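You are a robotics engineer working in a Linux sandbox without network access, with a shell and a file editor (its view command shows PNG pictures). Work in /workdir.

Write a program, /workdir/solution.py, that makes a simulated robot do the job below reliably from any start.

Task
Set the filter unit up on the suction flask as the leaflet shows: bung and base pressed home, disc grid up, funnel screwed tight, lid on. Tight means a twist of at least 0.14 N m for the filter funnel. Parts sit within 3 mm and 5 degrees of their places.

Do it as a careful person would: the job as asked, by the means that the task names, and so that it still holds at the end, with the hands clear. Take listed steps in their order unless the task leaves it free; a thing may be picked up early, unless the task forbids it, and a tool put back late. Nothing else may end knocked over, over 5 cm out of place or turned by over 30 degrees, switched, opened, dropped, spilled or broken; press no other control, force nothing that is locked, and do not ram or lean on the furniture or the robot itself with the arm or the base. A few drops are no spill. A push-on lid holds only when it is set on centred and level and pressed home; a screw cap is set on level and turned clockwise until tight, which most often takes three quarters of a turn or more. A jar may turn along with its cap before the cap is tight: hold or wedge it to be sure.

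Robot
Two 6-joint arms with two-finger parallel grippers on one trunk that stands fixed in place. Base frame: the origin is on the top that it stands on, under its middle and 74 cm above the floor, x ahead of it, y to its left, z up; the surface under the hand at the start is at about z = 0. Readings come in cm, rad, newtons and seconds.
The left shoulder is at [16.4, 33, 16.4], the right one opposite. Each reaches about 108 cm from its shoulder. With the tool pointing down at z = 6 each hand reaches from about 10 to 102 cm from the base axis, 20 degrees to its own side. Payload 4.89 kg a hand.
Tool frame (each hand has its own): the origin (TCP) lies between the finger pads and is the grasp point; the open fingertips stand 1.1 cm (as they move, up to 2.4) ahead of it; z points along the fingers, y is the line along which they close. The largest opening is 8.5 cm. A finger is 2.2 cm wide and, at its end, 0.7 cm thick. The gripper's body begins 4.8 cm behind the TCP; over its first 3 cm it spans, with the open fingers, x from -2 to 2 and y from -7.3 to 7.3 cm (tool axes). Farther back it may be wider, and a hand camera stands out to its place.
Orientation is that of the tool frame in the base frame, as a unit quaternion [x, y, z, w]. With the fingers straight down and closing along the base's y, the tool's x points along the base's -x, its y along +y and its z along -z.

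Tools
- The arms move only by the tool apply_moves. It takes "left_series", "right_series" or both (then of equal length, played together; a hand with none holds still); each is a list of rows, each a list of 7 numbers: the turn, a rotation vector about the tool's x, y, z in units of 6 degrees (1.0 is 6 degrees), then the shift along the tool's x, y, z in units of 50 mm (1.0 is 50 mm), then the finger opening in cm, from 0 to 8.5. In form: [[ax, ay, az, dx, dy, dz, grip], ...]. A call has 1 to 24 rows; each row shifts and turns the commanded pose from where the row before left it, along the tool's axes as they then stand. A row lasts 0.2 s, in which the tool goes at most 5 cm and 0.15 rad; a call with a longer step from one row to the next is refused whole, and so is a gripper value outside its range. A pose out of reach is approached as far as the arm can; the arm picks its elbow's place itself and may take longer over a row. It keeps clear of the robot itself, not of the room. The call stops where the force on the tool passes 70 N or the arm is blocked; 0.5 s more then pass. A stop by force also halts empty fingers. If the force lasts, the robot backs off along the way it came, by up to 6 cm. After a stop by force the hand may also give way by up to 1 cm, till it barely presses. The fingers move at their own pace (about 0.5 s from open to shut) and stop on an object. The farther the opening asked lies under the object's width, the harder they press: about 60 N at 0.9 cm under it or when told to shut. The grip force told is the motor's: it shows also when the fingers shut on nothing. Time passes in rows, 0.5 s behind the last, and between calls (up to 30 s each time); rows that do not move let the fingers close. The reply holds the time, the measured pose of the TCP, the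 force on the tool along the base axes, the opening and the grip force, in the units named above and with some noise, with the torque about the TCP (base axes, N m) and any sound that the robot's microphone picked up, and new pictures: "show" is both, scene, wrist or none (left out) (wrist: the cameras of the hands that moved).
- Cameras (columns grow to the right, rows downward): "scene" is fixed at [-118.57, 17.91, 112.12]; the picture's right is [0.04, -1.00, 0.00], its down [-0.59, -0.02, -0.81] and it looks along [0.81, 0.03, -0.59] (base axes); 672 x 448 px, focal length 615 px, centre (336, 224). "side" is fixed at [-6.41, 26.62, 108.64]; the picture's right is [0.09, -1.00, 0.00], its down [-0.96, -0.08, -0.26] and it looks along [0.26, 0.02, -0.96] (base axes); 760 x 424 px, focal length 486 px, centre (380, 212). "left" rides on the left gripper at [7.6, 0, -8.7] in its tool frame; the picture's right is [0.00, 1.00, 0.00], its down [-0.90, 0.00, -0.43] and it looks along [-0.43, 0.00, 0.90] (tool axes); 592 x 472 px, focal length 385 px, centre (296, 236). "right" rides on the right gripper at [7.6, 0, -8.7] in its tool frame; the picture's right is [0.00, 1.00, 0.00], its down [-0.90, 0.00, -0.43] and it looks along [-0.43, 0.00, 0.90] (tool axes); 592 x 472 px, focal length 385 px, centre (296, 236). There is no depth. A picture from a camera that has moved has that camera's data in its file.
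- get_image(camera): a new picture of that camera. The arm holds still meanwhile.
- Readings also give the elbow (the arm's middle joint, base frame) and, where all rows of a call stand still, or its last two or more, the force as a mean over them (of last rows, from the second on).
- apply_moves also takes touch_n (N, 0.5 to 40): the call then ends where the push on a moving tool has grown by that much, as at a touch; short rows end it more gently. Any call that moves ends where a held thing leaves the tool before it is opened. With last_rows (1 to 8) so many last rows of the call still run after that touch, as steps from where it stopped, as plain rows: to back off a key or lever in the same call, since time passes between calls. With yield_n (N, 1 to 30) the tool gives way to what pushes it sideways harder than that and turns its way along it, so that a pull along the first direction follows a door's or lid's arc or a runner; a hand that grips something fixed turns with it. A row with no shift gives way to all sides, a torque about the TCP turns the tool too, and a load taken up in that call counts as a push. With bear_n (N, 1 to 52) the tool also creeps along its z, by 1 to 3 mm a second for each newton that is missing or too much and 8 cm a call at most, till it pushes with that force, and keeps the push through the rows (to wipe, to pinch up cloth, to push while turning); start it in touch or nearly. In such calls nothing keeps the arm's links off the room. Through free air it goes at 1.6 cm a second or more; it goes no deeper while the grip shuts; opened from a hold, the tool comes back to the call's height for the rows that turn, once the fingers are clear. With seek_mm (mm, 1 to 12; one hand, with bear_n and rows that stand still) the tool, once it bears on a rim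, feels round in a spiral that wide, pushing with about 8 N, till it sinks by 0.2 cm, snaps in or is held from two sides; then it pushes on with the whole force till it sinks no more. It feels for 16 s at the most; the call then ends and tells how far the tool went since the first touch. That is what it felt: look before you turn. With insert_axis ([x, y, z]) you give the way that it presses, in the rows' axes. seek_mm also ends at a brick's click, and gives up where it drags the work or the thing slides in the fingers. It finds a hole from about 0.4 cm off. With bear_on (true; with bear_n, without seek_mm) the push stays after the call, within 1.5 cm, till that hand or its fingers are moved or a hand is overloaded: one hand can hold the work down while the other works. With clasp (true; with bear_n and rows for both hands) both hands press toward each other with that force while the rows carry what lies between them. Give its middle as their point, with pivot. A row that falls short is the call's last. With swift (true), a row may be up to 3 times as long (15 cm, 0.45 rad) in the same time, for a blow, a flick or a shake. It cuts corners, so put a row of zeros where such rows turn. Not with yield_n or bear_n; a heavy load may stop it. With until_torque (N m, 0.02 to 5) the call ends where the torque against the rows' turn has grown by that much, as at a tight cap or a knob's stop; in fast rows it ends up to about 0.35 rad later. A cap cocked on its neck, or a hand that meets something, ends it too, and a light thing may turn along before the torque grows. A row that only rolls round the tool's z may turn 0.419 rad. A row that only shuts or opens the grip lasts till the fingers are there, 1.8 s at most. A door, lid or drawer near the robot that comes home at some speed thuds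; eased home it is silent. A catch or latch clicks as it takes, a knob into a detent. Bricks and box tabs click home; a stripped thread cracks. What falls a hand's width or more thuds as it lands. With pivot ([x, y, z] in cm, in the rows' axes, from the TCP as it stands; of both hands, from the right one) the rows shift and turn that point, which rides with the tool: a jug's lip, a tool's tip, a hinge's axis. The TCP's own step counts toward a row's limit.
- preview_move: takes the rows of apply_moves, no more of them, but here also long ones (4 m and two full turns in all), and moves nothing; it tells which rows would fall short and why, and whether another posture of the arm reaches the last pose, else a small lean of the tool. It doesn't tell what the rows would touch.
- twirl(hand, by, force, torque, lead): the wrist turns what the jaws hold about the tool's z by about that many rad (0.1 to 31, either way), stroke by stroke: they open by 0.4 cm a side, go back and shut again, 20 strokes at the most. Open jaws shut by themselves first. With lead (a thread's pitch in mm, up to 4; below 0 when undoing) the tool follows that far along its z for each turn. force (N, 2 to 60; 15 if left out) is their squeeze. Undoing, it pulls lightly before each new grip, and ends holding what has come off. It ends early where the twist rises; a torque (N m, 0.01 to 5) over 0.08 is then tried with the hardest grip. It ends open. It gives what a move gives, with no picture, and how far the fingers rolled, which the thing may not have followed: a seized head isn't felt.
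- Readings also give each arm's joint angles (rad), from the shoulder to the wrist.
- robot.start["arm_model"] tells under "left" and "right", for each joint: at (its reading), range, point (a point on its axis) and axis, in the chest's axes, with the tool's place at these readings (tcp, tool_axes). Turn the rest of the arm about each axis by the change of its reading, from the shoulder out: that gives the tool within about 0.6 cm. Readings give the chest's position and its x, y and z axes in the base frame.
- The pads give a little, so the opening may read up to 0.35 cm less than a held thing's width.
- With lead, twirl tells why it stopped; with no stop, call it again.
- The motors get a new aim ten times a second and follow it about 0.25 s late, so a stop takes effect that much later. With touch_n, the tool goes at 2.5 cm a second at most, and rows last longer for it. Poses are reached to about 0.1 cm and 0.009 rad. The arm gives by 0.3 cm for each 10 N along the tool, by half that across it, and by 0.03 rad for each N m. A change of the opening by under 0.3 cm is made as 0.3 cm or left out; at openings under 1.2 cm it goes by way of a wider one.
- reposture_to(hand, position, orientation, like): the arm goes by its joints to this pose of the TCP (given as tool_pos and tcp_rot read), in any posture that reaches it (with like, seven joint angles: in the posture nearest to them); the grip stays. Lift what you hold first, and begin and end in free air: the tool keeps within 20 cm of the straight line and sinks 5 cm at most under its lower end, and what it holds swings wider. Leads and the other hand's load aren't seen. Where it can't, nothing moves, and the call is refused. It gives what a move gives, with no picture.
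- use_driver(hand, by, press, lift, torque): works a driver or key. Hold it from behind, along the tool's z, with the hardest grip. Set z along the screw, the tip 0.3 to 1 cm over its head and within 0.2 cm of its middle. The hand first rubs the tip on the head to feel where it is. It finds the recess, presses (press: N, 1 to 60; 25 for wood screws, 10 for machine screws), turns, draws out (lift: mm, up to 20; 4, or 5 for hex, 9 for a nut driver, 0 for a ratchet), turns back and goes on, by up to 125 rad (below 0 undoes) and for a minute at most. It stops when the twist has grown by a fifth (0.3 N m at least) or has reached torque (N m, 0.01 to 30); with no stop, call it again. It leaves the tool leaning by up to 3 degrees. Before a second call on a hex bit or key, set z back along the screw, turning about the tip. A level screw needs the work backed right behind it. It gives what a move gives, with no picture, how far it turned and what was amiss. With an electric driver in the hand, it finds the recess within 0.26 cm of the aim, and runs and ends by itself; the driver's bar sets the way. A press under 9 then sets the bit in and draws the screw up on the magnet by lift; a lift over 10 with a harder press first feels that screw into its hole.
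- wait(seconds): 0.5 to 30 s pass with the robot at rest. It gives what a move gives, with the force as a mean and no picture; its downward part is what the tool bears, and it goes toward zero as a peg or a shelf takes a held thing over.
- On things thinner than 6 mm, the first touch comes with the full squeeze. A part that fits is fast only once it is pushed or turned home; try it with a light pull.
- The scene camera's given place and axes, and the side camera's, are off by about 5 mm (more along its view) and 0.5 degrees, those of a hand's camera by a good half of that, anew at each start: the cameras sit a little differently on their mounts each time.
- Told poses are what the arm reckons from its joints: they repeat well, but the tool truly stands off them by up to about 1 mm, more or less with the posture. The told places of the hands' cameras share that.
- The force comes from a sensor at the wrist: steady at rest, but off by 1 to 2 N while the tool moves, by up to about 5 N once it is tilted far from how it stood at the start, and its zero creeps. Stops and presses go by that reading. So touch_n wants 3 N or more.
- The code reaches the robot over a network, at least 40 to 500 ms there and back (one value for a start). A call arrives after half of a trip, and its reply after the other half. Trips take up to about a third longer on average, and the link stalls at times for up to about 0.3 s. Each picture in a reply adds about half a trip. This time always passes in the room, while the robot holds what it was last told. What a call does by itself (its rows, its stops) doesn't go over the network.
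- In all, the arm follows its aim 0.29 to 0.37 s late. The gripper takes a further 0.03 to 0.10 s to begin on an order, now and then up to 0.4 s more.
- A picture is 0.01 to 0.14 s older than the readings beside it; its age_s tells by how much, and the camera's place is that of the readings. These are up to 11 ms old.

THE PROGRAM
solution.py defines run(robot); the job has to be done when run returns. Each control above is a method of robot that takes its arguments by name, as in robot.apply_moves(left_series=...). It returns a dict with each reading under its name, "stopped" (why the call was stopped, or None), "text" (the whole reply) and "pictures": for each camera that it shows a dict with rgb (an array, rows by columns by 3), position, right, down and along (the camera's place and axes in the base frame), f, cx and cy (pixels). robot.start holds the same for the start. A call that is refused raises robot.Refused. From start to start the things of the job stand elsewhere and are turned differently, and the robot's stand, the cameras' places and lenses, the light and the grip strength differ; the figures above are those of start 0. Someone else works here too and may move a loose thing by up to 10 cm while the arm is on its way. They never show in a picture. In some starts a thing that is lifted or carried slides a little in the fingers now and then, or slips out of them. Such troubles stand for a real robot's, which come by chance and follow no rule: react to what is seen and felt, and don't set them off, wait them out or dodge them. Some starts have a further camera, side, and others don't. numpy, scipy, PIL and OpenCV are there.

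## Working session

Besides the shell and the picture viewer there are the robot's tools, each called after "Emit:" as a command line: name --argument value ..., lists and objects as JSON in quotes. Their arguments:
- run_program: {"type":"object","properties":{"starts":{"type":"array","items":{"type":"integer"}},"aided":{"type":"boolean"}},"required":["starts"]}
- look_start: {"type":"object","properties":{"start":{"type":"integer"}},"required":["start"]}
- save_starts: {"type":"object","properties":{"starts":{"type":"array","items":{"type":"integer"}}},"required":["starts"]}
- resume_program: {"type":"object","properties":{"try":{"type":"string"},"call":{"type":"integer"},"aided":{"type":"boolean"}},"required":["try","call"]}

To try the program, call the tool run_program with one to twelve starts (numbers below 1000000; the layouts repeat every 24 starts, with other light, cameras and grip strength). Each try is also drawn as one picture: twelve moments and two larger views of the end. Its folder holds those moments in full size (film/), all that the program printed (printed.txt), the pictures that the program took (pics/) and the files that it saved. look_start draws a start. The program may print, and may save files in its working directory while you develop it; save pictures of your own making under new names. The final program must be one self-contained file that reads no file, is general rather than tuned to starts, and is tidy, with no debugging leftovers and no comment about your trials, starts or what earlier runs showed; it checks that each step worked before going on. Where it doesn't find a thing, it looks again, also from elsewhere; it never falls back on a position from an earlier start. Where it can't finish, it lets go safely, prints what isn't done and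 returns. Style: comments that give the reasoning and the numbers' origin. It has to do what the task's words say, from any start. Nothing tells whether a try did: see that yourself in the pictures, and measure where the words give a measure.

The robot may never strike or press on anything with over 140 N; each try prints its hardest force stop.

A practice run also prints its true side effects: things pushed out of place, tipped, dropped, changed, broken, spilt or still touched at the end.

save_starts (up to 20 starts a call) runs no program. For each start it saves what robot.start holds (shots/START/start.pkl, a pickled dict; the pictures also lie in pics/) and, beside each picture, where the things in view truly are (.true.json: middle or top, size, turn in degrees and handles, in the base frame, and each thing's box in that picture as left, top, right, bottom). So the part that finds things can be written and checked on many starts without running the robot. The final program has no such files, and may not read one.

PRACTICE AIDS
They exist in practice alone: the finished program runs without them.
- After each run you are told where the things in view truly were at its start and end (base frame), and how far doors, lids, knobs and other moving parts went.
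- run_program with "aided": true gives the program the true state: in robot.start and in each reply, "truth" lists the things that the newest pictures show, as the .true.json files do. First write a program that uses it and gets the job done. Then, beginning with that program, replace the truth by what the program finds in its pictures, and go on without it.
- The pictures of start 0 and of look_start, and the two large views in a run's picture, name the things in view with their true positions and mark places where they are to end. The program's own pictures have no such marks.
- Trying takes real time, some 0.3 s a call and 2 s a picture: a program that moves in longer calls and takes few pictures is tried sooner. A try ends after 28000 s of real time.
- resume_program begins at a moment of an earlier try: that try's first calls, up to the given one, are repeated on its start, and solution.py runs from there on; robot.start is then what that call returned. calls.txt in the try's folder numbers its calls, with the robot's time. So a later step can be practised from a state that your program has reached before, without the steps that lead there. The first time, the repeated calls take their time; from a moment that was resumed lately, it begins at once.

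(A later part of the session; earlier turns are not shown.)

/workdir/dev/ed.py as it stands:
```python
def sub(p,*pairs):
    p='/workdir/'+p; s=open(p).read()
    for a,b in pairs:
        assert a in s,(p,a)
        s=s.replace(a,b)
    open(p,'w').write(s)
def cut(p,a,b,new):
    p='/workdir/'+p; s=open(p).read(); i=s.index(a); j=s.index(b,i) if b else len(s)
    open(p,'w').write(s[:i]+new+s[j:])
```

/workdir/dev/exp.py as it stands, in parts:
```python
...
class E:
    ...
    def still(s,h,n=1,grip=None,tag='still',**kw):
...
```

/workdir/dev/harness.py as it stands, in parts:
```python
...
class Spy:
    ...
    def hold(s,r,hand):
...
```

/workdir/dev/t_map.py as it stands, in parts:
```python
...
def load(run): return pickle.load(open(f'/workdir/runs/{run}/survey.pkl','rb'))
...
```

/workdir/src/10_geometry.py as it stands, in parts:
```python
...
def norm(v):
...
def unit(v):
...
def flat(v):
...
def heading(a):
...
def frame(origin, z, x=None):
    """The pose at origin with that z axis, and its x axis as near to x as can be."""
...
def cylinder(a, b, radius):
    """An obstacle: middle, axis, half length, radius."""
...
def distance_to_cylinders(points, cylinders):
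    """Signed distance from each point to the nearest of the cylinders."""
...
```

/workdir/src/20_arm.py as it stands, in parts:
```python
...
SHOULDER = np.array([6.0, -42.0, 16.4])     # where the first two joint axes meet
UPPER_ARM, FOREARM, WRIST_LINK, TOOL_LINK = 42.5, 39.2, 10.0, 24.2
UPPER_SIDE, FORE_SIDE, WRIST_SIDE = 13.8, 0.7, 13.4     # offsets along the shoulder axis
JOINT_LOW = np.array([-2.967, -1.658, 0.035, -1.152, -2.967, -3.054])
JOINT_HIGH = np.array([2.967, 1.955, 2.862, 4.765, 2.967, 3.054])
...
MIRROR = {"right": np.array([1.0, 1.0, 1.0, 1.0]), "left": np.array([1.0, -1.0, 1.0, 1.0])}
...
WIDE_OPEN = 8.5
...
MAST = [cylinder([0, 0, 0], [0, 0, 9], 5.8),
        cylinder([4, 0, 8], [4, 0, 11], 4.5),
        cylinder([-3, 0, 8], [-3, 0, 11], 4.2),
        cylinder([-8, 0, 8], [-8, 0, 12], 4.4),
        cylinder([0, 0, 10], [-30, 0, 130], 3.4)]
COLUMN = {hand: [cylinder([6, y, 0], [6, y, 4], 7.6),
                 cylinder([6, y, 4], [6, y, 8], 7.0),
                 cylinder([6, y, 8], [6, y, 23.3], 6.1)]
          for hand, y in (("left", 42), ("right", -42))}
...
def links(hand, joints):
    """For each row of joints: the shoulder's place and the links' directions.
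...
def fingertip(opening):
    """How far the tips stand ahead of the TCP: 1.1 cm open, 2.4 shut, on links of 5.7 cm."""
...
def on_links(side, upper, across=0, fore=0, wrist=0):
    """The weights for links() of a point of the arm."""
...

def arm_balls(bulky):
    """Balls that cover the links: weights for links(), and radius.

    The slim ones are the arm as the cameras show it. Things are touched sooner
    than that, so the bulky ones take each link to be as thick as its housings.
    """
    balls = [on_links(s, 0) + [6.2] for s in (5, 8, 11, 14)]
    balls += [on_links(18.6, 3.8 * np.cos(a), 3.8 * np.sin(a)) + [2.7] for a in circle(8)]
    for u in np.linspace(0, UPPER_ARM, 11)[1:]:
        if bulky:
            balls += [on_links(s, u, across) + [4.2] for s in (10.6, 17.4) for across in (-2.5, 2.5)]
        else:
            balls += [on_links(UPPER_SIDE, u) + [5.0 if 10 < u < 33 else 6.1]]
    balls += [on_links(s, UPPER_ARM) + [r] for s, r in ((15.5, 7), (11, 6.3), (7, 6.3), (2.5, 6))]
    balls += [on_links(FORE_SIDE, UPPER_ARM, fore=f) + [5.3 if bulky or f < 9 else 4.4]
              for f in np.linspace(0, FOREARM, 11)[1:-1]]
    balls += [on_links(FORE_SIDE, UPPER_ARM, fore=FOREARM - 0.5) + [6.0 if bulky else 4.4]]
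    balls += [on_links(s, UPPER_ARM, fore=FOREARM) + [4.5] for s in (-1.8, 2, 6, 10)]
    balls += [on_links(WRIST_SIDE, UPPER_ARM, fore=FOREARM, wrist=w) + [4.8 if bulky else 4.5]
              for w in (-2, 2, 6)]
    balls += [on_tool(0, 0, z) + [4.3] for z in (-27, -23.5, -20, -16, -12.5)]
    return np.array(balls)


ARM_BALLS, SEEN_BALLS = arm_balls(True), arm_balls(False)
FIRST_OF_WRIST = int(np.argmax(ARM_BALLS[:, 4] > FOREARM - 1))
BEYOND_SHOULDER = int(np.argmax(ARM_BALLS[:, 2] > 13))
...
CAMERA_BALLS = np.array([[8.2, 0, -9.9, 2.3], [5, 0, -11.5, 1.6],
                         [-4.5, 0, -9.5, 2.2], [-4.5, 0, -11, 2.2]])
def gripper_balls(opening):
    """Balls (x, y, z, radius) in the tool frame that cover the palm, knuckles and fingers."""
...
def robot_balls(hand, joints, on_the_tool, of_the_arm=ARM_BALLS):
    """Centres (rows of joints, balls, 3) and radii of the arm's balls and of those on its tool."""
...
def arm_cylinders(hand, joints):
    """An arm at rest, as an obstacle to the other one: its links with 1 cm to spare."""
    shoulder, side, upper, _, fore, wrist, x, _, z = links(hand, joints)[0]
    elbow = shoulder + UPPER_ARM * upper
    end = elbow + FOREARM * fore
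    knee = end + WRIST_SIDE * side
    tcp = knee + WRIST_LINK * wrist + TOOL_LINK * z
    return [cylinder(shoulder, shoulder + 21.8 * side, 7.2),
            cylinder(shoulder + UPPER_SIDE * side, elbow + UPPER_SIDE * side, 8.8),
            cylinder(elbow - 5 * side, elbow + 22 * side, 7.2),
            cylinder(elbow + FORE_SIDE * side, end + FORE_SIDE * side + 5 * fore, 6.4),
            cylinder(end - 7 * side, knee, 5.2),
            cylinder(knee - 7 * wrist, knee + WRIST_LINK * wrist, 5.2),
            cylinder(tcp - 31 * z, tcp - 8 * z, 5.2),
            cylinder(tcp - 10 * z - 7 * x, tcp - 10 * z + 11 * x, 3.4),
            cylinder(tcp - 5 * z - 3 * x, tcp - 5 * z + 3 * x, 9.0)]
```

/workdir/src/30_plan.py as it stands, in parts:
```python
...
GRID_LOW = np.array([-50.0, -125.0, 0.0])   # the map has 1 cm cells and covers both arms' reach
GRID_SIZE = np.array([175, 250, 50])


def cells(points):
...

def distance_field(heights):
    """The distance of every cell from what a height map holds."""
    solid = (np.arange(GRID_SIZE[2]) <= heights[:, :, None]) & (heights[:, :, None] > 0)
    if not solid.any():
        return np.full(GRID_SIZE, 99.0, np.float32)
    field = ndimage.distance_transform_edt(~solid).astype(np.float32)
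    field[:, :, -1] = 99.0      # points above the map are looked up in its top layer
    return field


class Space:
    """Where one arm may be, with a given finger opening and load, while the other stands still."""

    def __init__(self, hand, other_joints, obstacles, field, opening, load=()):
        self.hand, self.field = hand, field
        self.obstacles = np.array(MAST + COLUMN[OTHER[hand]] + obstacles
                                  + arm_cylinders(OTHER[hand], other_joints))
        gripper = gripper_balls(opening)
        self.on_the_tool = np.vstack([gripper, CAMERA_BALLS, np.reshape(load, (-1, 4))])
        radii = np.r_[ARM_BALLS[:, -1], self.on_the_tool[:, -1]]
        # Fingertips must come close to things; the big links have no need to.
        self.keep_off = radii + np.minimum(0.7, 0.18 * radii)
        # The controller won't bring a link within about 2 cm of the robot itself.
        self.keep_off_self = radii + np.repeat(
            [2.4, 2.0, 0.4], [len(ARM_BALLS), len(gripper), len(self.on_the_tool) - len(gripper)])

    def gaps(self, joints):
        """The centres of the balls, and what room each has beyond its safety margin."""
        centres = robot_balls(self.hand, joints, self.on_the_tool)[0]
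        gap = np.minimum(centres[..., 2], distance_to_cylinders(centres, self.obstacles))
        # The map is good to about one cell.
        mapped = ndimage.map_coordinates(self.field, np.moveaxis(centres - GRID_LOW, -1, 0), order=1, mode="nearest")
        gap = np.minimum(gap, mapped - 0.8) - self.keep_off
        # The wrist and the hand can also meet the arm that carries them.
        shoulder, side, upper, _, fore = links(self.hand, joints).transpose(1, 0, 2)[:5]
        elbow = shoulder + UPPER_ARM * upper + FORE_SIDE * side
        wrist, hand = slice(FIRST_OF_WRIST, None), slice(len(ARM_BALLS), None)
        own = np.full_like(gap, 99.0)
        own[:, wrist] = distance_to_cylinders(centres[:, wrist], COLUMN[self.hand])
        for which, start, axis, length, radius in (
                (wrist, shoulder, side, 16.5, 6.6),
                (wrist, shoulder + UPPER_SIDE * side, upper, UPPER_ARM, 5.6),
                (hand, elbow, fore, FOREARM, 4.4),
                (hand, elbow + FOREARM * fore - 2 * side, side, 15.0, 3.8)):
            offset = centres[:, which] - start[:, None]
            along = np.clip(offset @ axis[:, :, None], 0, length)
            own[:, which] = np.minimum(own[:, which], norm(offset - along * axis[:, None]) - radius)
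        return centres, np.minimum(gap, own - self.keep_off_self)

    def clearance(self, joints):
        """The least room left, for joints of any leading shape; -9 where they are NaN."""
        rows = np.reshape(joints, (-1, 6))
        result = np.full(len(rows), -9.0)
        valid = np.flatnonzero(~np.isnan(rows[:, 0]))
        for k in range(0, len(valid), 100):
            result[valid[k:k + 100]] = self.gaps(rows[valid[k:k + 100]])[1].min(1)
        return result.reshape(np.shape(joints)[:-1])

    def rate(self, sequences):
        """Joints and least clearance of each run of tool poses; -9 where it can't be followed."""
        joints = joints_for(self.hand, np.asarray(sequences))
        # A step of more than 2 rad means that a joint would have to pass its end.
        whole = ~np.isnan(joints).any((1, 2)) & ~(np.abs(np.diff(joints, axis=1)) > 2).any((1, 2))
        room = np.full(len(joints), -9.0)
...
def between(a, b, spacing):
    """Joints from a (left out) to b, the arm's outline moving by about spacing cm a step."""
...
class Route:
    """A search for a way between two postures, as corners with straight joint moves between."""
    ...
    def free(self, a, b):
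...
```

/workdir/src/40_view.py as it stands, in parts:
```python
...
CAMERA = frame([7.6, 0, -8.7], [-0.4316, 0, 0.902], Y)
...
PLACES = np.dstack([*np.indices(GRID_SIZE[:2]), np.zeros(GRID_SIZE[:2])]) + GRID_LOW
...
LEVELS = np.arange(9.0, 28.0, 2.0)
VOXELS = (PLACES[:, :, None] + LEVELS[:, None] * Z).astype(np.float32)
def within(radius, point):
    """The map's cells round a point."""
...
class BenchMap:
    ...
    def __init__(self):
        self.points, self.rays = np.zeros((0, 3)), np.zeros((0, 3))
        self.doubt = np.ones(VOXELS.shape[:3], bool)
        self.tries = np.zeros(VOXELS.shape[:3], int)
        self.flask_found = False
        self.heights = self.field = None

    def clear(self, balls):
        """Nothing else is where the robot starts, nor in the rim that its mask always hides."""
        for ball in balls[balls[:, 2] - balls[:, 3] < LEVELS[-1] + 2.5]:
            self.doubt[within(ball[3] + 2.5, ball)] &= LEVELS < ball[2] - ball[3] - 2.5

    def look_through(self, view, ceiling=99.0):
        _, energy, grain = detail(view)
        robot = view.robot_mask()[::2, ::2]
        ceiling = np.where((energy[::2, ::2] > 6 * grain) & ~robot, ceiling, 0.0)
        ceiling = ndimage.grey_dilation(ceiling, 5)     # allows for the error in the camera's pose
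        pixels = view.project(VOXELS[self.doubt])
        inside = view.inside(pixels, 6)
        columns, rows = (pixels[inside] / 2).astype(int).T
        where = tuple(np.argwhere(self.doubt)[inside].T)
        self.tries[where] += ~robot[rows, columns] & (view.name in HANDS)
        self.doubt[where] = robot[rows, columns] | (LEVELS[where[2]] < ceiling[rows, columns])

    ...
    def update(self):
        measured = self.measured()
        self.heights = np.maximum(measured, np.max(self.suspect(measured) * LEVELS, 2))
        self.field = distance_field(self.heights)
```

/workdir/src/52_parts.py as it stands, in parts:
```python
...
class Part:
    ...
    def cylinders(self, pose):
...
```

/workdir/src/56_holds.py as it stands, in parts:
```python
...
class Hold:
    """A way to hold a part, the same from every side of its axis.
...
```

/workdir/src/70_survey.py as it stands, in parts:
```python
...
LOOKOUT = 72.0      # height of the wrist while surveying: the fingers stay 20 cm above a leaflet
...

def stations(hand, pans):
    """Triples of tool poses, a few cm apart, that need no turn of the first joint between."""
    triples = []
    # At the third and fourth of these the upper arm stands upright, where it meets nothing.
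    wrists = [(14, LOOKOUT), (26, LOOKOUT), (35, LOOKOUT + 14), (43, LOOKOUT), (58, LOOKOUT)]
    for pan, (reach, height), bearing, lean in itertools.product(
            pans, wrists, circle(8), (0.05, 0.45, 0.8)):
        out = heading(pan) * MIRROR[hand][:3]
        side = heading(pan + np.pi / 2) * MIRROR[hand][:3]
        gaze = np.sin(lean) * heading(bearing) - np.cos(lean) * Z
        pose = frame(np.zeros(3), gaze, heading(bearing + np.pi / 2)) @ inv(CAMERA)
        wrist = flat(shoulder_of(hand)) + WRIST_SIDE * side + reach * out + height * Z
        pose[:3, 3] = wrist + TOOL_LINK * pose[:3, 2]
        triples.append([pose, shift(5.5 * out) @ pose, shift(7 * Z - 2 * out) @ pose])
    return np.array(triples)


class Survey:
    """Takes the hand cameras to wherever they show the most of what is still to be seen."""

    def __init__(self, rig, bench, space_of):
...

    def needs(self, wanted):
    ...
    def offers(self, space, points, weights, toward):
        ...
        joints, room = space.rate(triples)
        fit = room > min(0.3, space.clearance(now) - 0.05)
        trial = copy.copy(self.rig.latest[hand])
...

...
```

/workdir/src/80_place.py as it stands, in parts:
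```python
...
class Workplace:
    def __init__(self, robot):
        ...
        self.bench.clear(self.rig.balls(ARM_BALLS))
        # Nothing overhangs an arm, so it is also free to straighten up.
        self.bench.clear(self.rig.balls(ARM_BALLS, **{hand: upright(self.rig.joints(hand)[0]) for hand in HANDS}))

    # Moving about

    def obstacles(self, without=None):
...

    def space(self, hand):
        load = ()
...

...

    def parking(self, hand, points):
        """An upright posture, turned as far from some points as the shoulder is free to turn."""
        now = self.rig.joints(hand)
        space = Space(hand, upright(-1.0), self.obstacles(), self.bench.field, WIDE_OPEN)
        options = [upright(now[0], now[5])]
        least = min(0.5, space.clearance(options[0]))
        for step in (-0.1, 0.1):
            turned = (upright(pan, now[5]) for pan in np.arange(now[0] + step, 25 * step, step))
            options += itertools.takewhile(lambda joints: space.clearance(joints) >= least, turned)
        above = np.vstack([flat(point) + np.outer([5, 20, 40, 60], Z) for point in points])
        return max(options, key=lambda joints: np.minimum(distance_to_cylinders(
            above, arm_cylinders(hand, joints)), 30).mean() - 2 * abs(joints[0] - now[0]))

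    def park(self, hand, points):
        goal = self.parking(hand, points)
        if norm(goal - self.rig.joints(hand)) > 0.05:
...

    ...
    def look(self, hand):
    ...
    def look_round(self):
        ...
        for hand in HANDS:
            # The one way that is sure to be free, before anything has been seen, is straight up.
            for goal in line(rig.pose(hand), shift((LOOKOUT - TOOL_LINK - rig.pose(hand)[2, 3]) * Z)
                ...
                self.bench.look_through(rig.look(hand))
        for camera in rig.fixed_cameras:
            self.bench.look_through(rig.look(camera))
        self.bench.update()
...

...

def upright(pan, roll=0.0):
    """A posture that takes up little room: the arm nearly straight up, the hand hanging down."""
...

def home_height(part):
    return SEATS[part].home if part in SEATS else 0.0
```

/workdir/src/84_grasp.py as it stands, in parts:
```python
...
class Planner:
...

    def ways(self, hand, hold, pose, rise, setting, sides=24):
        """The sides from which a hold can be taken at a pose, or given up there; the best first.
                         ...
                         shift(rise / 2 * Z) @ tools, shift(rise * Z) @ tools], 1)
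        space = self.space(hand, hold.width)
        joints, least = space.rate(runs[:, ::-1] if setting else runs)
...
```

```bash
cd /workdir/dev; cp -r ../src ../v/src_bak1; cat > e1.py <<'E'
from ed import *
cut('src/20_arm.py',"def arm_balls","    balls += [on_links(s, UPPER_ARM) + [r]",'''def arm_balls(bulky):
    """Balls that cover the links: weights for links(), and radius.

    The slim ones are the arm as the cameras show it. Things are touched sooner
    than that: the bulky ones are the arm as it is measured by touch.
    """
    balls = [on_links(s, 0) + [7.0 if bulky else 6.2] for s in (5, 8, 11)]
    if bulky:
        balls += [on_links(UPPER_SIDE, u) + [UPPER_GIRTH] for u in np.linspace(-0.6, UPPER_ARM, 13)]
        balls += [on_links(UPPER_SIDE, 38) + [10.3]]    # the controller keeps this much free round the elbow
    else:
        balls += [on_links(18.6, 3.8 * np.cos(a), 3.8 * np.sin(a)) + [2.7] for a in circle(8)]
        balls += [on_links(UPPER_SIDE, u) + [5.0 if 10 < u < 33 else 6.2] for u in np.linspace(0, UPPER_ARM, 11)]
''')
sub('src/20_arm.py',
("JOINT_LOW = np","UPPER_GIRTH = 8.1       # how far from its axis the upper arm touches things\nJOINT_LOW = np"),
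("""    return [cylinder(shoulder, shoulder + 21.8 * side, 7.2),
            cylinder(shoulder + UPPER_SIDE * side, elbow + UPPER_SIDE * side, 8.8),
""","""    return [cylinder(shoulder + 1.5 * upper, shoulder + 1.5 * upper + 23 * side, 10.2),
            cylinder(shoulder + UPPER_SIDE * side, elbow + UPPER_SIDE * side, UPPER_GIRTH + 1),
            cylinder(elbow + UPPER_SIDE * side - 13 * upper, elbow + UPPER_SIDE * side + 7 * upper, 11.2),
"""),
("""cylinder([6, y, 8], [6, y, 23.3], 6.1)]""","""cylinder([6, y, 8], [6, y, 23.3], 6.1)]"""))
cut('src/30_plan.py',"class Space","    def clearance",'''class Space:
    """Where one arm may be, with a given finger opening and load, while the other stands still.

    work are the cylinders that its hand may touch, but not its links.
    """

    def __init__(self, hand, other_joints, obstacles, field, opening, load=(), work=()):
        self.hand, self.field, self.work = hand, field, work
        self.obstacles = np.array(MAST + COLUMN[OTHER[hand]] + obstacles
                                  + arm_cylinders(OTHER[hand], other_joints))
        self.on_the_tool = np.vstack([gripper_balls(opening), CAMERA_BALLS, np.reshape(load, (-1, 4))])
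        radii = np.r_[ARM_BALLS[:, -1], self.on_the_tool[:, -1]]
        # Fingertips must come close to things, and the shoulder can't help it; the rest has no need to.
        self.keep_off = radii + np.minimum(0.7, 0.18 * radii)
        self.keep_off[:BEYOND_SHOULDER] -= 0.3
        self.keep_off_self = radii + 0.7

    def gaps(self, joints):
        """The centres of the balls, and what room each has beyond its safety margin."""
        centres = robot_balls(self.hand, joints, self.on_the_tool)[0]
        arm, wrist, hand = slice(len(ARM_BALLS)), slice(FIRST_OF_WRIST, None), slice(len(ARM_BALLS), None)
        gap = np.minimum(centres[..., 2], distance_to_cylinders(centres, self.obstacles))
        if len(self.work):
            gap[:, arm] = np.minimum(gap[:, arm], distance_to_cylinders(centres[:, arm], self.work))
        # The map is good to about one cell.
        mapped = ndimage.map_coordinates(self.field, np.moveaxis(centres - GRID_LOW, -1, 0), order=1, mode="nearest")
        gap = np.minimum(gap, mapped - 0.8) - self.keep_off
        # The wrist and the hand can also meet the arm that carries them.
        # The radii are those within which preview_move refuses to bring a fingertip.
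        shoulder, side, upper, _, fore = links(self.hand, joints).transpose(1, 0, 2)[:5]
        elbow = shoulder + UPPER_ARM * upper + FORE_SIDE * side
        own = np.full_like(gap, 99.0)
        own[:, wrist] = distance_to_cylinders(centres[:, wrist], COLUMN[self.hand]) - 1.3
        for which, start, axis, length, radius in (
                (wrist, shoulder, side, UPPER_SIDE, 8.2),
                (wrist, shoulder + UPPER_SIDE * side + 2.5 * upper, upper, 0.0, 9.7),
                (wrist, shoulder + UPPER_SIDE * side, upper, UPPER_ARM, UPPER_GIRTH),
                (wrist, shoulder + UPPER_SIDE * side + 38 * upper, upper, 0.0, 11.0),
                (hand, elbow, fore, FOREARM, 5.3),
                (hand, elbow + FOREARM * fore - 2 * side, side, 15.0, 4.4)):
            offset = centres[:, which] - start[:, None]
            along = np.clip(offset @ axis[:, :, None], 0, length)
            own[:, which] = np.minimum(own[:, which], norm(offset - along * axis[:, None]) - radius)
        return centres, np.minimum(gap, own - self.keep_off_self)

''')
cut('src/40_view.py',"    def clear(self","    def look_through",'''    def clear(self, balls):
        """Nothing else is where the robot is. The rim is what plans keep between it and the map."""
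        for ball in balls[balls[:, 2] - balls[:, 3] < LEVELS[-1] + 2]:
            inside = norm(VOXELS - ball[:3].astype(np.float32)) < ball[3] + 1.8
            self.doubt &= ~np.logical_or.accumulate(inside, 2)

''')
cut('src/70_survey.py',"def stations","class Survey",'''def lookout(pan, lift, roll=0.0, height=LOOKOUT):
    """The posture with the upper arm as given, the wrist raised, and the hand hanging down."""
    pitch = np.arccos(min((height - SHOULDER[2] - UPPER_ARM * np.cos(lift)) / FOREARM, 0.9))
    elbow = max(pitch - lift, 0.5)
    return np.array([pan, lift, elbow, lift + elbow, np.pi / 2, roll])


def stations(hand, now, pans):
    """Triples of tool poses, 6 cm apart, that need no turn of the first joint between."""
    up, out = np.array([[0, 0, -0.17, 0, 0, 0], [0, 0.13, -0.13, 0, 0, 0]])
    arms = [lookout(pan, lift, height=LOOKOUT + more) + [0 * up, out, up] for pan in pans
            for lift, more in ((-0.7, 0), (-0.45, 0), (-0.1, 0), (-0.1, 14), (0.28, 0))]
    # As long as there is doubt all round the upper arm, the elbow has to do it alone.
    arms.append(lookout(*now[:2]) + [0 * up, -up, up])
    attitudes = [frame(np.zeros(3), np.sin(lean) * heading(bearing) - np.cos(lean) * Z,
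                       heading(bearing + np.pi / 2)) @ inv(CAMERA)
                 for bearing in circle(8) for lean in (0.05, 0.45, 0.8)]
    triples = []
    for arm in arms:
        vectors = links(hand, arm)
        knees = np.array(on_links(WRIST_SIDE, UPPER_ARM, fore=FOREARM)) @ vectors
        for attitude in attitudes:
            z, poses = attitude[:3, 2], np.tile(attitude, (3, 1, 1))
            poses[:, :3, 3] = knees + WRIST_LINK * MIRROR[hand][1] * unit(np.cross(z, vectors[0, 1])) + TOOL_LINK * z
            triples.append(poses)
    return np.array(triples)


''')
sub('src/70_survey.py',("stations(hand, pans)\n","stations(hand, now, pans)\n"),
("min(0.3, space.clearance(now) - 0.05)","min(0.3, space.clearance(now) - 0.1)"))
cut('src/80_place.py',"        # Nothing overhangs an arm","\n    # Moving about","")
cut('src/80_place.py',"    def parking","    def park(",'''    def parking(self, hand, points):
        """A posture that takes up little room, as far from some points as the upper arm is free to go."""
        now = self.rig.joints(hand)
        space = Space(hand, lookout(-1.0, 0.0), self.obstacles(), self.bench.field, WIDE_OPEN)
        pans = now[0] + 0.1 * np.arange(int((-2.5 - now[0]) / 0.1), (2.5 - now[0]) / 0.1)
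        lifts = np.sort([-0.6, -0.3, 0.0, 0.3, 0.6, np.clip(now[1], -1.0, 0.7)])
        options = np.array([[lookout(pan, lift, now[5], LOOKOUT + 17) for lift in lifts] for pan in pans])
        room = space.clearance(options)
        here = np.argmin(np.abs(pans - now[0])), np.argmin(np.abs(lifts - now[1]))
        regions = ndimage.label(room >= min(0.5, room[here] - 0.05))[0]
        above = np.vstack([flat(point) + np.outer([5, 20, 40, 60], Z) for point in points])
        return max(options[regions == regions[here]], key=lambda joints: np.minimum(distance_to_cylinders(
            above, arm_cylinders(hand, joints)), 30).mean() - 2 * abs(joints[0] - now[0]) - 2 * abs(joints[1]))

''')
cut('src/80_place.py',"def upright","def home_height","")
cut('src/80_place.py',"            # The one way that is sure","        for camera in rig.fixed_cameras:\n            self.bench.look_through(rig.look(camera))",'''            # Before anything has been seen, the one way that is sure to be free is up, by the elbow.
            now = rig.joints(hand)
            for joints in np.linspace(now, lookout(*now[[0, 1, 5]]), 3)[1:]:
                rig.along(hand, [rig.joints(hand), joints])
                self.bench.look_through(rig.look(hand))
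''')
cut('src/84_grasp.py',"    def space(self","    def ways",'''    def space(self, hand, width, pose):
        shut = gripper_balls(width)     # the tips move forward as the fingers close
        return Space(hand, self.parked[OTHER[hand]], self.place.obstacles(self.part), self.place.bench.field,
                     min(width + PLAY, WIDE_OPEN), shut[shut[:, 3] < 0.5], self.part.cylinders(pose))

''')
sub('src/84_grasp.py',("self.space(hand, hold.width)","self.space(hand, hold.width, pose)"))
E
python3 e1.py; cat t_plan.py; cat > t_c.py <<'E'
from ck import *
class R: pass
for s in range(24):
    r=R(); r.start=pickle.load(open(f'/workdir/shots/{s}/start.pkl','rb'))
    pl=Workplace(r); rig=pl.rig; pl.bench.update(); o=f'{s:2d}'
    for h in HANDS:
        q0=rig.joints(h); now=lookout(*q0[[0,1,5]])
        sp=pl.space(h); T=stations(h,now,[now[0]]); j,room=sp.rate(T)
        ok=room>min(.3,sp.clearance(now)-.1)
        n=sum(Route(sp,now,q[0],2.5).free(now,q[0]) for q in j[ok])
        o+=f' | {h} lift {q0[1]:5.2f} el {q0[2]:.2f}->{now[2]:5.2f} gap {sp.clearance(now):5.2f} best {room.max():5.2f} ok {ok.sum():3d} free {n:3d}'
    print(o)
E
python3 t_c.py
```

```text
from t_find import *
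def fake(s):
    T=truth(s); st=pickle.load(open(f'/workdir/shots/{s}/start.pkl','rb'))
    class R: start=dict(st)
    pl=Workplace(R)
    try:
        S=load(runof(s)); pl.bench=S['bench']
        for h in HANDS: R.start[h+'_joint angles']=np.insert(S['js'][-1][h],2,0); pl.rig.latest[h]=[v for v in S['views'] if v.name==h][-1]
        rec=True
        if not hasattr(pl.bench,'rays'):
            f=f'/workdir/runs/{runof(s)}/rays.pkl'
            if not os.path.exists(f):
                P=[(stereo(S['views'][k:k+3])[0],v) for k,v in enumerate(S['views']) if v in S['stations']]
                pickle.dump((np.vstack([p for p,v in P]),np.vstack([unit(p-v.eye) for p,v in P])),open(f,'wb'))
            pl.bench.points,pl.bench.rays=pickle.load(open(f,'rb'))
    except IndexError: rec=False
    for p in PARTS: pl.note(p,true_pose(p.name,T))
    if rec and not os.environ.get('TRUE'): pl.bench.forget(pl.obstacles()); pl.bench.update()
    else: pl.bench.heights=true_heights(T); pl.bench.field=distance_field(pl.bench.heights); pl.bench.measured=lambda:pl.bench.heights
    pl.top=pl.between_things(pl.poses[FLASK][:3,3])
    return pl
def lean(h): return np.arctan2(-h.tool[0,2],-h.tool[2,2])/DEG
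def one(s):
    pl=fake(s); o=f'{s:2d}'; t=time.time()
    for p in SEATS:
        P=Planner(pl,p,[]); W=P.grasps()
        o+=f' |{p.name[:2]} '+(f'{W[0].hand[0]} {lean(W[0].hold):4.0f} {W[0].cost:4.1f}{" " if (W[0].hand,W[0].hold) in P.direct else "*"}' if W else f' NONE {len(P.direct):2d}    ')
        pl.note(p,shift(flat(P.seat[:3,3])+SEATS[p].home*Z)); 
        if p in(BUNG,BASE,FUNNEL):
            hd=Hold(5.4,7.8,3.) if p is FUNNEL else Hold(1.,p.height)
            P=Planner(pl,p,[]); o+=' %2d/%2d'%tuple(len(P.ways(h,hd,pl.poses[p],3,False)) for h in HANDS)
        pl.stack.append(p)
    return o+' %.0fs'%(time.time()-t)
if __name__=='__main__':
    from multiprocessing import Pool
    cv2.setNumThreads(1)
    for p in SEATS: print(p.name,[int(round(lean(h))) for h in HOLDS[p]])
    for o in Pool(2).imap(one,eval(sys.argv[1])): print(o)
 0 | left lift -0.15 el 1.81-> 1.37 gap  0.09 best  0.09 ok  63 free  63 | right lift  0.36 el 1.30-> 0.79 gap  0.13 best  0.13 ok  21 free  21
 1 | left lift -0.44 el 1.88-> 1.56 gap  0.07 best  0.17 ok  63 free  63 | right lift  0.17 el 1.51-> 1.05 gap  0.08 best  0.08 ok  21 free  21
 2 | left lift  0.21 el 1.50-> 0.99 gap  0.00 best  0.00 ok  24 free  24 | right lift -0.43 el 1.91-> 1.55 gap  0.02 best  0.02 ok  63 free  63
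 3 | left lift  0.13 el 1.45-> 1.09 gap  0.17 best  0.17 ok  21 free  21 | right lift -0.05 el 1.75-> 1.28 gap  0.04 best  0.04 ok  63 free  63
 4 | left lift -0.49 el 1.91-> 1.58 gap  0.16 best  0.16 ok  84 free  42 | right lift  0.26 el 1.47-> 0.94 gap  0.15 best  0.15 ok  21 free  21
 5 | left lift  0.39 el 1.14-> 0.76 gap -0.02 best -0.02 ok  24 free  24 | right lift -0.47 el 1.97-> 1.57 gap -0.01 best  0.02 ok  84 free  84
 6 | left lift  0.38 el 1.17-> 0.77 gap  0.02 best  0.02 ok  24 free  24 | right lift -0.36 el 2.04-> 1.52 gap -0.10 best  0.05 ok  63 free  63
 7 | left lift  0.25 el 1.43-> 0.94 gap  0.12 best  0.12 ok  24 free  24 | right lift -0.03 el 1.80-> 1.26 gap  0.15 best  0.15 ok  21 free  21
 8 | left lift  0.47 el 1.11-> 0.63 gap  0.04 best  0.04 ok  48 free  48 | right lift -0.94 el 2.16-> 1.62 gap -0.09 best  0.17 ok  96 free   0
 9 | left lift  0.26 el 1.47-> 0.94 gap  0.16 best  0.16 ok  21 free  21 | right lift -0.54 el 1.93-> 1.60 gap  0.08 best  0.09 ok  84 free  42
10 | left lift  0.44 el 1.09-> 0.68 gap  0.02 best  0.05 ok  48 free  48 | right lift  0.03 el 1.56-> 1.20 gap  0.04 best  0.04 ok  21 free  21
11 | left lift  0.38 el 1.15-> 0.77 gap  0.00 best  0.00 ok  24 free  24 | right lift -0.38 el 1.85-> 1.53 gap -0.03 best  0.10 ok  63 free  63
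12 | left lift  0.17 el 1.33-> 1.04 gap  0.15 best  0.15 ok  21 free  21 | right lift -0.20 el 1.77-> 1.41 gap -0.03 best -0.02 ok  72 free  72
13 | left lift  0.41 el 1.33-> 0.73 gap  0.08 best  0.08 ok  48 free  48 | right lift -0.26 el 1.89-> 1.45 gap  0.21 best  0.32 ok  63 free  63
14 | left lift -0.41 el 1.93-> 1.54 gap  0.02 best  0.02 ok  72 free  72 | right lift  0.22 el 1.52-> 0.98 gap  0.00 best  0.00 ok  24 free  24
15 | left lift -0.22 el 1.71-> 1.42 gap -0.01 best -0.01 ok  72 free  72 | right lift  0.24 el 1.38-> 0.96 gap  0.14 best  0.14 ok  24 free  24
16 | left lift -0.09 el 1.65-> 1.32 gap  0.22 best  0.22 ok  72 free  72 | right lift  0.26 el 1.47-> 0.94 gap  0.15 best  0.15 ok  21 free  21
17 | left lift  0.07 el 1.42-> 1.15 gap  0.02 best  0.02 ok  21 free  21 | right lift -0.82 el 2.05-> 1.64 gap -0.10 best  0.14 ok 105 free  42
18 | left lift  0.14 el 1.43-> 1.08 gap  0.15 best  0.15 ok  21 free  21 | right lift -0.30 el 1.91-> 1.48 gap  0.16 best  0.16 ok  63 free  63
19 | left lift  0.34 el 1.24-> 0.83 gap  0.03 best  0.03 ok  21 free  21 | right lift -0.35 el 1.81-> 1.51 gap  0.17 best  0.17 ok  72 free  72
20 | left lift -0.24 el 1.78-> 1.44 gap -0.00 best -0.00 ok  72 free  72 | right lift  0.26 el 1.47-> 0.94 gap  0.15 best  0.15 ok  21 free  21
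21 | left lift  0.17 el 1.54-> 1.04 gap  0.08 best  0.08 ok  21 free  21 | right lift -0.30 el 1.99-> 1.48 gap  0.03 best  0.03 ok  63 free  63
22 | left lift  0.35 el 1.31-> 0.80 gap  0.05 best  0.05 ok  21 free  21 | right lift -0.22 el 1.90-> 1.42 gap  0.12 best  0.12 ok  63 free  63
23 | left lift  0.37 el 1.23-> 0.78 gap  0.06 best  0.06 ok  24 free  24 | right lift -0.41 el 2.00-> 1.55 gap  0.04 best  0.04 ok  72 free  72
```

```bash
cd /workdir/dev; cat > e1.py <<'E'
from ed import *
cut('src/40_view.py',"    def clear(self","    def look_through",'''    def clear(self, balls):
        """Nothing else is where the robot starts. The rim is what plans keep between it and the map."""
        for ball in balls[balls[:, 2] - balls[:, 3] < LEVELS[-1] + 2]:
            near = within(ball[3] + 1.9, ball)
            half = np.sqrt((ball[3] + 1.9) ** 2 - norm(PLACES[near] - flat(ball[:3])) ** 2)[:, None]
            self.doubt[near] &= (LEVELS > ball[2] + half) | (LEVELS < ball[2] - half) & (ball[2] > 20)
            self.void[near] |= np.abs(STOREYS - ball[2]) < half

''')
sub('src/40_view.py',("        self.tries = np","        self.void = np.zeros(GRID_SIZE, bool)\n        self.tries = np"),
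("self.field = distance_field(self.heights)","self.field = distance_field(under(measured) | under(self.heights) & ~self.void)"),
("np.arange(GRID_SIZE[2])","STOREYS"))
cut('src/30_plan.py',"def distance_field","    if not solid.any",'''def under(heights):
    return (STOREYS <= heights[:, :, None]) & (heights[:, :, None] > 0)


def distance_field(solid):
''')
sub('src/30_plan.py',("250, 50])\n","250, 50])\nSTOREYS = np.arange(GRID_SIZE[2])\n"))
sub('src/70_survey.py',("min(0.3, space.clearance(now) - 0.1)","min(0.0, space.clearance(now) - 0.05)"))
sub('dev/t_plan.py',("distance_field(pl.bench.heights)","distance_field(under(pl.bench.heights))"),("    for p in PARTS: pl.note","    pl.bench.void=np.zeros(GRID_SIZE,bool)\n    for p in PARTS: pl.note"),("Hold(5.4,7.8,3.)","Hold(5.4,7.8,2.6)"),("Hold(1.,p.height)","Hold(1.2-PLAY,{BUNG:2.7,BASE:7.8}[p])"))
E
python3 e1.py; sed -i 's/min(.3,sp.clearance(now)-.1)/min(0,sp.clearance(now)-.05)/' t_c.py; python3 t_c.py; TRUE=1 python3 t_plan.py "range(24)"
```

```text
 0 | left lift -0.15 el 1.81-> 1.37 gap  0.16 best  0.16 ok  21 free  21 | right lift  0.36 el 1.30-> 0.79 gap  0.06 best  0.06 ok  21 free  21
 1 | left lift -0.44 el 1.88-> 1.56 gap  0.13 best  0.13 ok  21 free  21 | right lift  0.17 el 1.51-> 1.05 gap  0.18 best  0.18 ok  21 free  21
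 2 | left lift  0.21 el 1.50-> 0.99 gap  0.13 best  0.13 ok  24 free  24 | right lift -0.43 el 1.91-> 1.55 gap  0.03 best  0.03 ok  21 free  21
 3 | left lift  0.13 el 1.45-> 1.09 gap  0.17 best  0.17 ok  21 free  21 | right lift -0.05 el 1.75-> 1.28 gap  0.15 best  0.15 ok  21 free  21
 4 | left lift -0.49 el 1.91-> 1.58 gap  0.15 best  0.15 ok  21 free  21 | right lift  0.26 el 1.47-> 0.94 gap  0.15 best  0.15 ok  21 free  21
 5 | left lift  0.39 el 1.14-> 0.76 gap -0.02 best -0.02 ok  24 free  24 | right lift -0.47 el 1.97-> 1.57 gap  0.05 best  0.05 ok  21 free  21
 6 | left lift  0.38 el 1.17-> 0.77 gap -0.01 best -0.01 ok  24 free  24 | right lift -0.36 el 2.04-> 1.52 gap  0.17 best  0.17 ok  21 free  21
 7 | left lift  0.25 el 1.43-> 0.94 gap  0.12 best  0.12 ok  24 free  24 | right lift -0.03 el 1.80-> 1.26 gap  0.13 best  0.13 ok  21 free  21
 8 | left lift  0.47 el 1.11-> 0.63 gap  0.14 best  0.14 ok  24 free  24 | right lift -0.94 el 2.16-> 1.62 gap -0.04 best -1.41 ok   0 free   0
 9 | left lift  0.26 el 1.47-> 0.94 gap  0.14 best  0.14 ok  21 free  21 | right lift -0.54 el 1.93-> 1.60 gap  0.21 best  0.21 ok  21 free  21
10 | left lift  0.44 el 1.09-> 0.68 gap  0.08 best  0.08 ok  24 free  24 | right lift  0.03 el 1.56-> 1.20 gap  0.25 best  0.25 ok  21 free  21
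11 | left lift  0.38 el 1.15-> 0.77 gap -0.03 best -0.03 ok  24 free  24 | right lift -0.38 el 1.85-> 1.53 gap  0.05 best  0.05 ok  21 free  21
12 | left lift  0.17 el 1.33-> 1.04 gap  0.17 best  0.17 ok  21 free  21 | right lift -0.20 el 1.77-> 1.41 gap  0.11 best  0.11 ok  24 free  24
13 | left lift  0.41 el 1.33-> 0.73 gap  0.02 best  0.02 ok  24 free  24 | right lift -0.26 el 1.89-> 1.45 gap  0.18 best  0.18 ok  21 free  21
14 | left lift -0.41 el 1.93-> 1.54 gap  0.19 best  0.19 ok  24 free  24 | right lift  0.22 el 1.52-> 0.98 gap  0.13 best  0.13 ok  24 free  24
15 | left lift -0.22 el 1.71-> 1.42 gap  0.08 best  0.08 ok  24 free  24 | right lift  0.24 el 1.38-> 0.96 gap  0.12 best  0.12 ok  24 free  24
16 | left lift -0.09 el 1.65-> 1.32 gap  0.11 best  0.11 ok  24 free  24 | right lift  0.26 el 1.47-> 0.94 gap  0.15 best  0.15 ok  21 free  21
17 | left lift  0.07 el 1.42-> 1.15 gap  0.31 best  0.31 ok  21 free  21 | right lift -0.82 el 2.05-> 1.64 gap -0.03 best -0.03 ok  21 free  21
18 | left lift  0.14 el 1.43-> 1.08 gap  0.16 best  0.16 ok  21 free  21 | right lift -0.30 el 1.91-> 1.48 gap  0.12 best  0.12 ok  21 free  21
19 | left lift  0.34 el 1.24-> 0.83 gap  0.03 best  0.03 ok  21 free  21 | right lift -0.35 el 1.81-> 1.51 gap  0.11 best  0.11 ok  24 free  24
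20 | left lift -0.24 el 1.78-> 1.44 gap  0.13 best  0.13 ok  24 free  24 | right lift  0.26 el 1.47-> 0.94 gap  0.15 best  0.15 ok  21 free  21
21 | left lift  0.17 el 1.54-> 1.04 gap  0.17 best  0.17 ok  21 free  21 | right lift -0.30 el 1.99-> 1.48 gap  0.09 best  0.09 ok  21 free  21
22 | left lift  0.35 el 1.31-> 0.80 gap  0.07 best  0.07 ok  21 free  21 | right lift -0.22 el 1.90-> 1.42 gap  0.17 best  0.17 ok  21 free  21
23 | left lift  0.37 el 1.23-> 0.78 gap -0.00 best -0.00 ok  24 free  24 | right lift -0.41 el 2.00-> 1.55 gap  0.14 best  0.14 ok  24 free  24
bung [-165, -150, -135, -120, -105, -90, -75, -60, -45, -30, -15, 0, 15, 30, 45, 60, 75, 90, 105, 120, 135, 150, 165, 180]
base [-150, -135, -120, -105, -90, -75, -60, -45, -30, -15, 0, 15, 30, 45, 60, 75, 90, 105, 120, 135, 150]
disc [-165, -150, -135, -120, -105, -90, -75, -60, -45, -30, -15, 0, 15, 30, 45, 60, 75, 90, 105, 120, 135, 150, 165, 180]
funnel [-165, -150, -135, -120, -120, -105, -105, -90, -90, -75, -75, -60, -60, -45, -45, -30, -15, 0, 15, 30, 45, 45, 60, 60, 75, 75, 90, 90, 105, 105, 120, 120, 135, 150, 165, 180]
lid [-165, -150, -135, -120, -105, -90, -75, -60, -45, -30, -15, 0, 15, 30, 45, 60, 75, 90, 105, 120, 135, 150, 165, 180]
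 0 |bu l   -0  2.0  23/23 |ba r   60  2.3  23/23 |di r   -0  2.2  |fu l   75  3.4  23/23 |li l   -0  1.6  10s
 1 |bu r   -0  1.8  23/23 |ba r   60  2.6  23/23 |di l   -0  2.7  |fu l   30  1.8  23/23 |li r   -0  1.6  10s
 2 |bu l   -0  2.1  23/20 |ba l   45  2.5  23/23 |di r   -0  2.4  |fu r   45  4.8  23/23 |li r   -0  1.6  9s
 3 |bu r   -0  2.0   0/23 |ba r   60  2.9   0/23 |di r   -0  2.6  |fu l   75  3.6   0/23 |li r   15  2.4  9s
 4 |bu l   -0  1.6  23/ 0 |ba l   30  1.5  23/ 0 |di l   -0  2.2  |fu l   30  1.1  23/ 0 |li l   -0  1.3  9s
 5 |bu r   -0  1.8   0/23 |ba r   75  4.1   0/23 |di r   -0  2.2  |fu r   30  1.5   0/23 |li r  -15  2.2  9s
 6 |bu r   -0  1.8  23/23 |ba r   30  1.6  23/23 |di r   -0  2.1  |fu l   90  4.7  23/23 |li r   -0  1.4  10s
 7 |bu r   -0  2.0  23/23 |ba r   60  2.6  23/23 |di r   -0  2.3  |fu r   30  1.4   0/23 |li r   -0  1.8  9s
 8 |bu l   -0  2.0  23/ 0 |ba r   60  2.4  23/ 0 |di l   -0  2.5  |fu l  105 15.0* 23/ 0 |li l   30  3.9  16s
 9 |bu r   -0  2.1  23/23 |ba r   45  2.1  23/23 |di l   -0  2.5  |fu r   30  2.2  23/23 |li l   15  2.7  10s
10 |bu l   15  2.1  23/23 |ba l   60  3.3  23/23 |di r  -45 12.5* |fu l   60 11.0* 23/23 |li r   -0  1.7  24s
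11 |bu r   -0  2.1   0/23 |ba r   30  1.5   0/23 |di r   -0  2.4  |fu l   60  3.0   0/23 |li r   -0  1.6  7s
12 |bu r   -0  1.9  23/23 |ba l   75  3.4  23/23 |di l   -0  4.2  |fu l   75  3.3  23/23 |li r  -15  2.3  7s
13 |bu r   -0  1.8   0/23 |ba l   90 12.0*  0/23 |di l   -0 12.2* |fu l  135 12.0*  0/23 |li r   -0  1.8  30s
14 |bu r   -0  1.7  23/23 |ba r   45  1.8  23/23 |di r   -0  2.7  |fu r   75  2.9  23/23 |li r   -0  1.2  8s
15 |bu r   -0  1.8  23/23 |ba l   60  2.5  23/23 |di l  -30 12.5* |fu l   45  1.5  23/23 |li l   -0  1.3  12s
16 |bu l   -0  1.9  23/23 |ba l  -90  6.9  23/23 |di l   -0  2.5  |fu l   45  1.2  23/23 |li l   -0  1.3  8s
17 |bu l   30  3.6  23/13 |ba l   75  3.2  23/23 |di l   -0  2.8  |fu l  -90  7.3  23/23 |li l   -0  1.7  9s
18 |bu r  -15  3.4  23/23 |ba r   45  2.1  23/23 |di l   -0  2.4  |fu r   30  2.3  23/23 |li l   -0  1.7  10s
19 |bu r   -0  1.7   0/23 |ba r   45  1.6   0/23 |di r   -0  1.9  |fu l   60  3.1   0/23 |li r   -0  1.9  9s
20 |bu l   -0  1.5  23/ 0 |ba l   75  3.4  23/ 0 |di l   -0  2.1  |fu l   75  3.0  23/ 0 |li l   -0  1.2  8s
21 |bu r   -0  1.6  23/23 |ba r   30  4.4  23/23 |di l   -0  2.4  |fu r   45  1.8  23/23 |li r   -0  1.5  9s
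22 |bu l   -0  2.0  23/23 |ba r   45  1.8  23/23 |di l   -0  2.5  |fu r   60  2.5  23/23 |li r  -15  2.3  10s
23 |bu r   -0  1.2  23/23 |ba r   60  1.8  23/23 |di r   -0  1.6  |fu r   60  1.9  23/23 |li r   -0  1.0  7s
```

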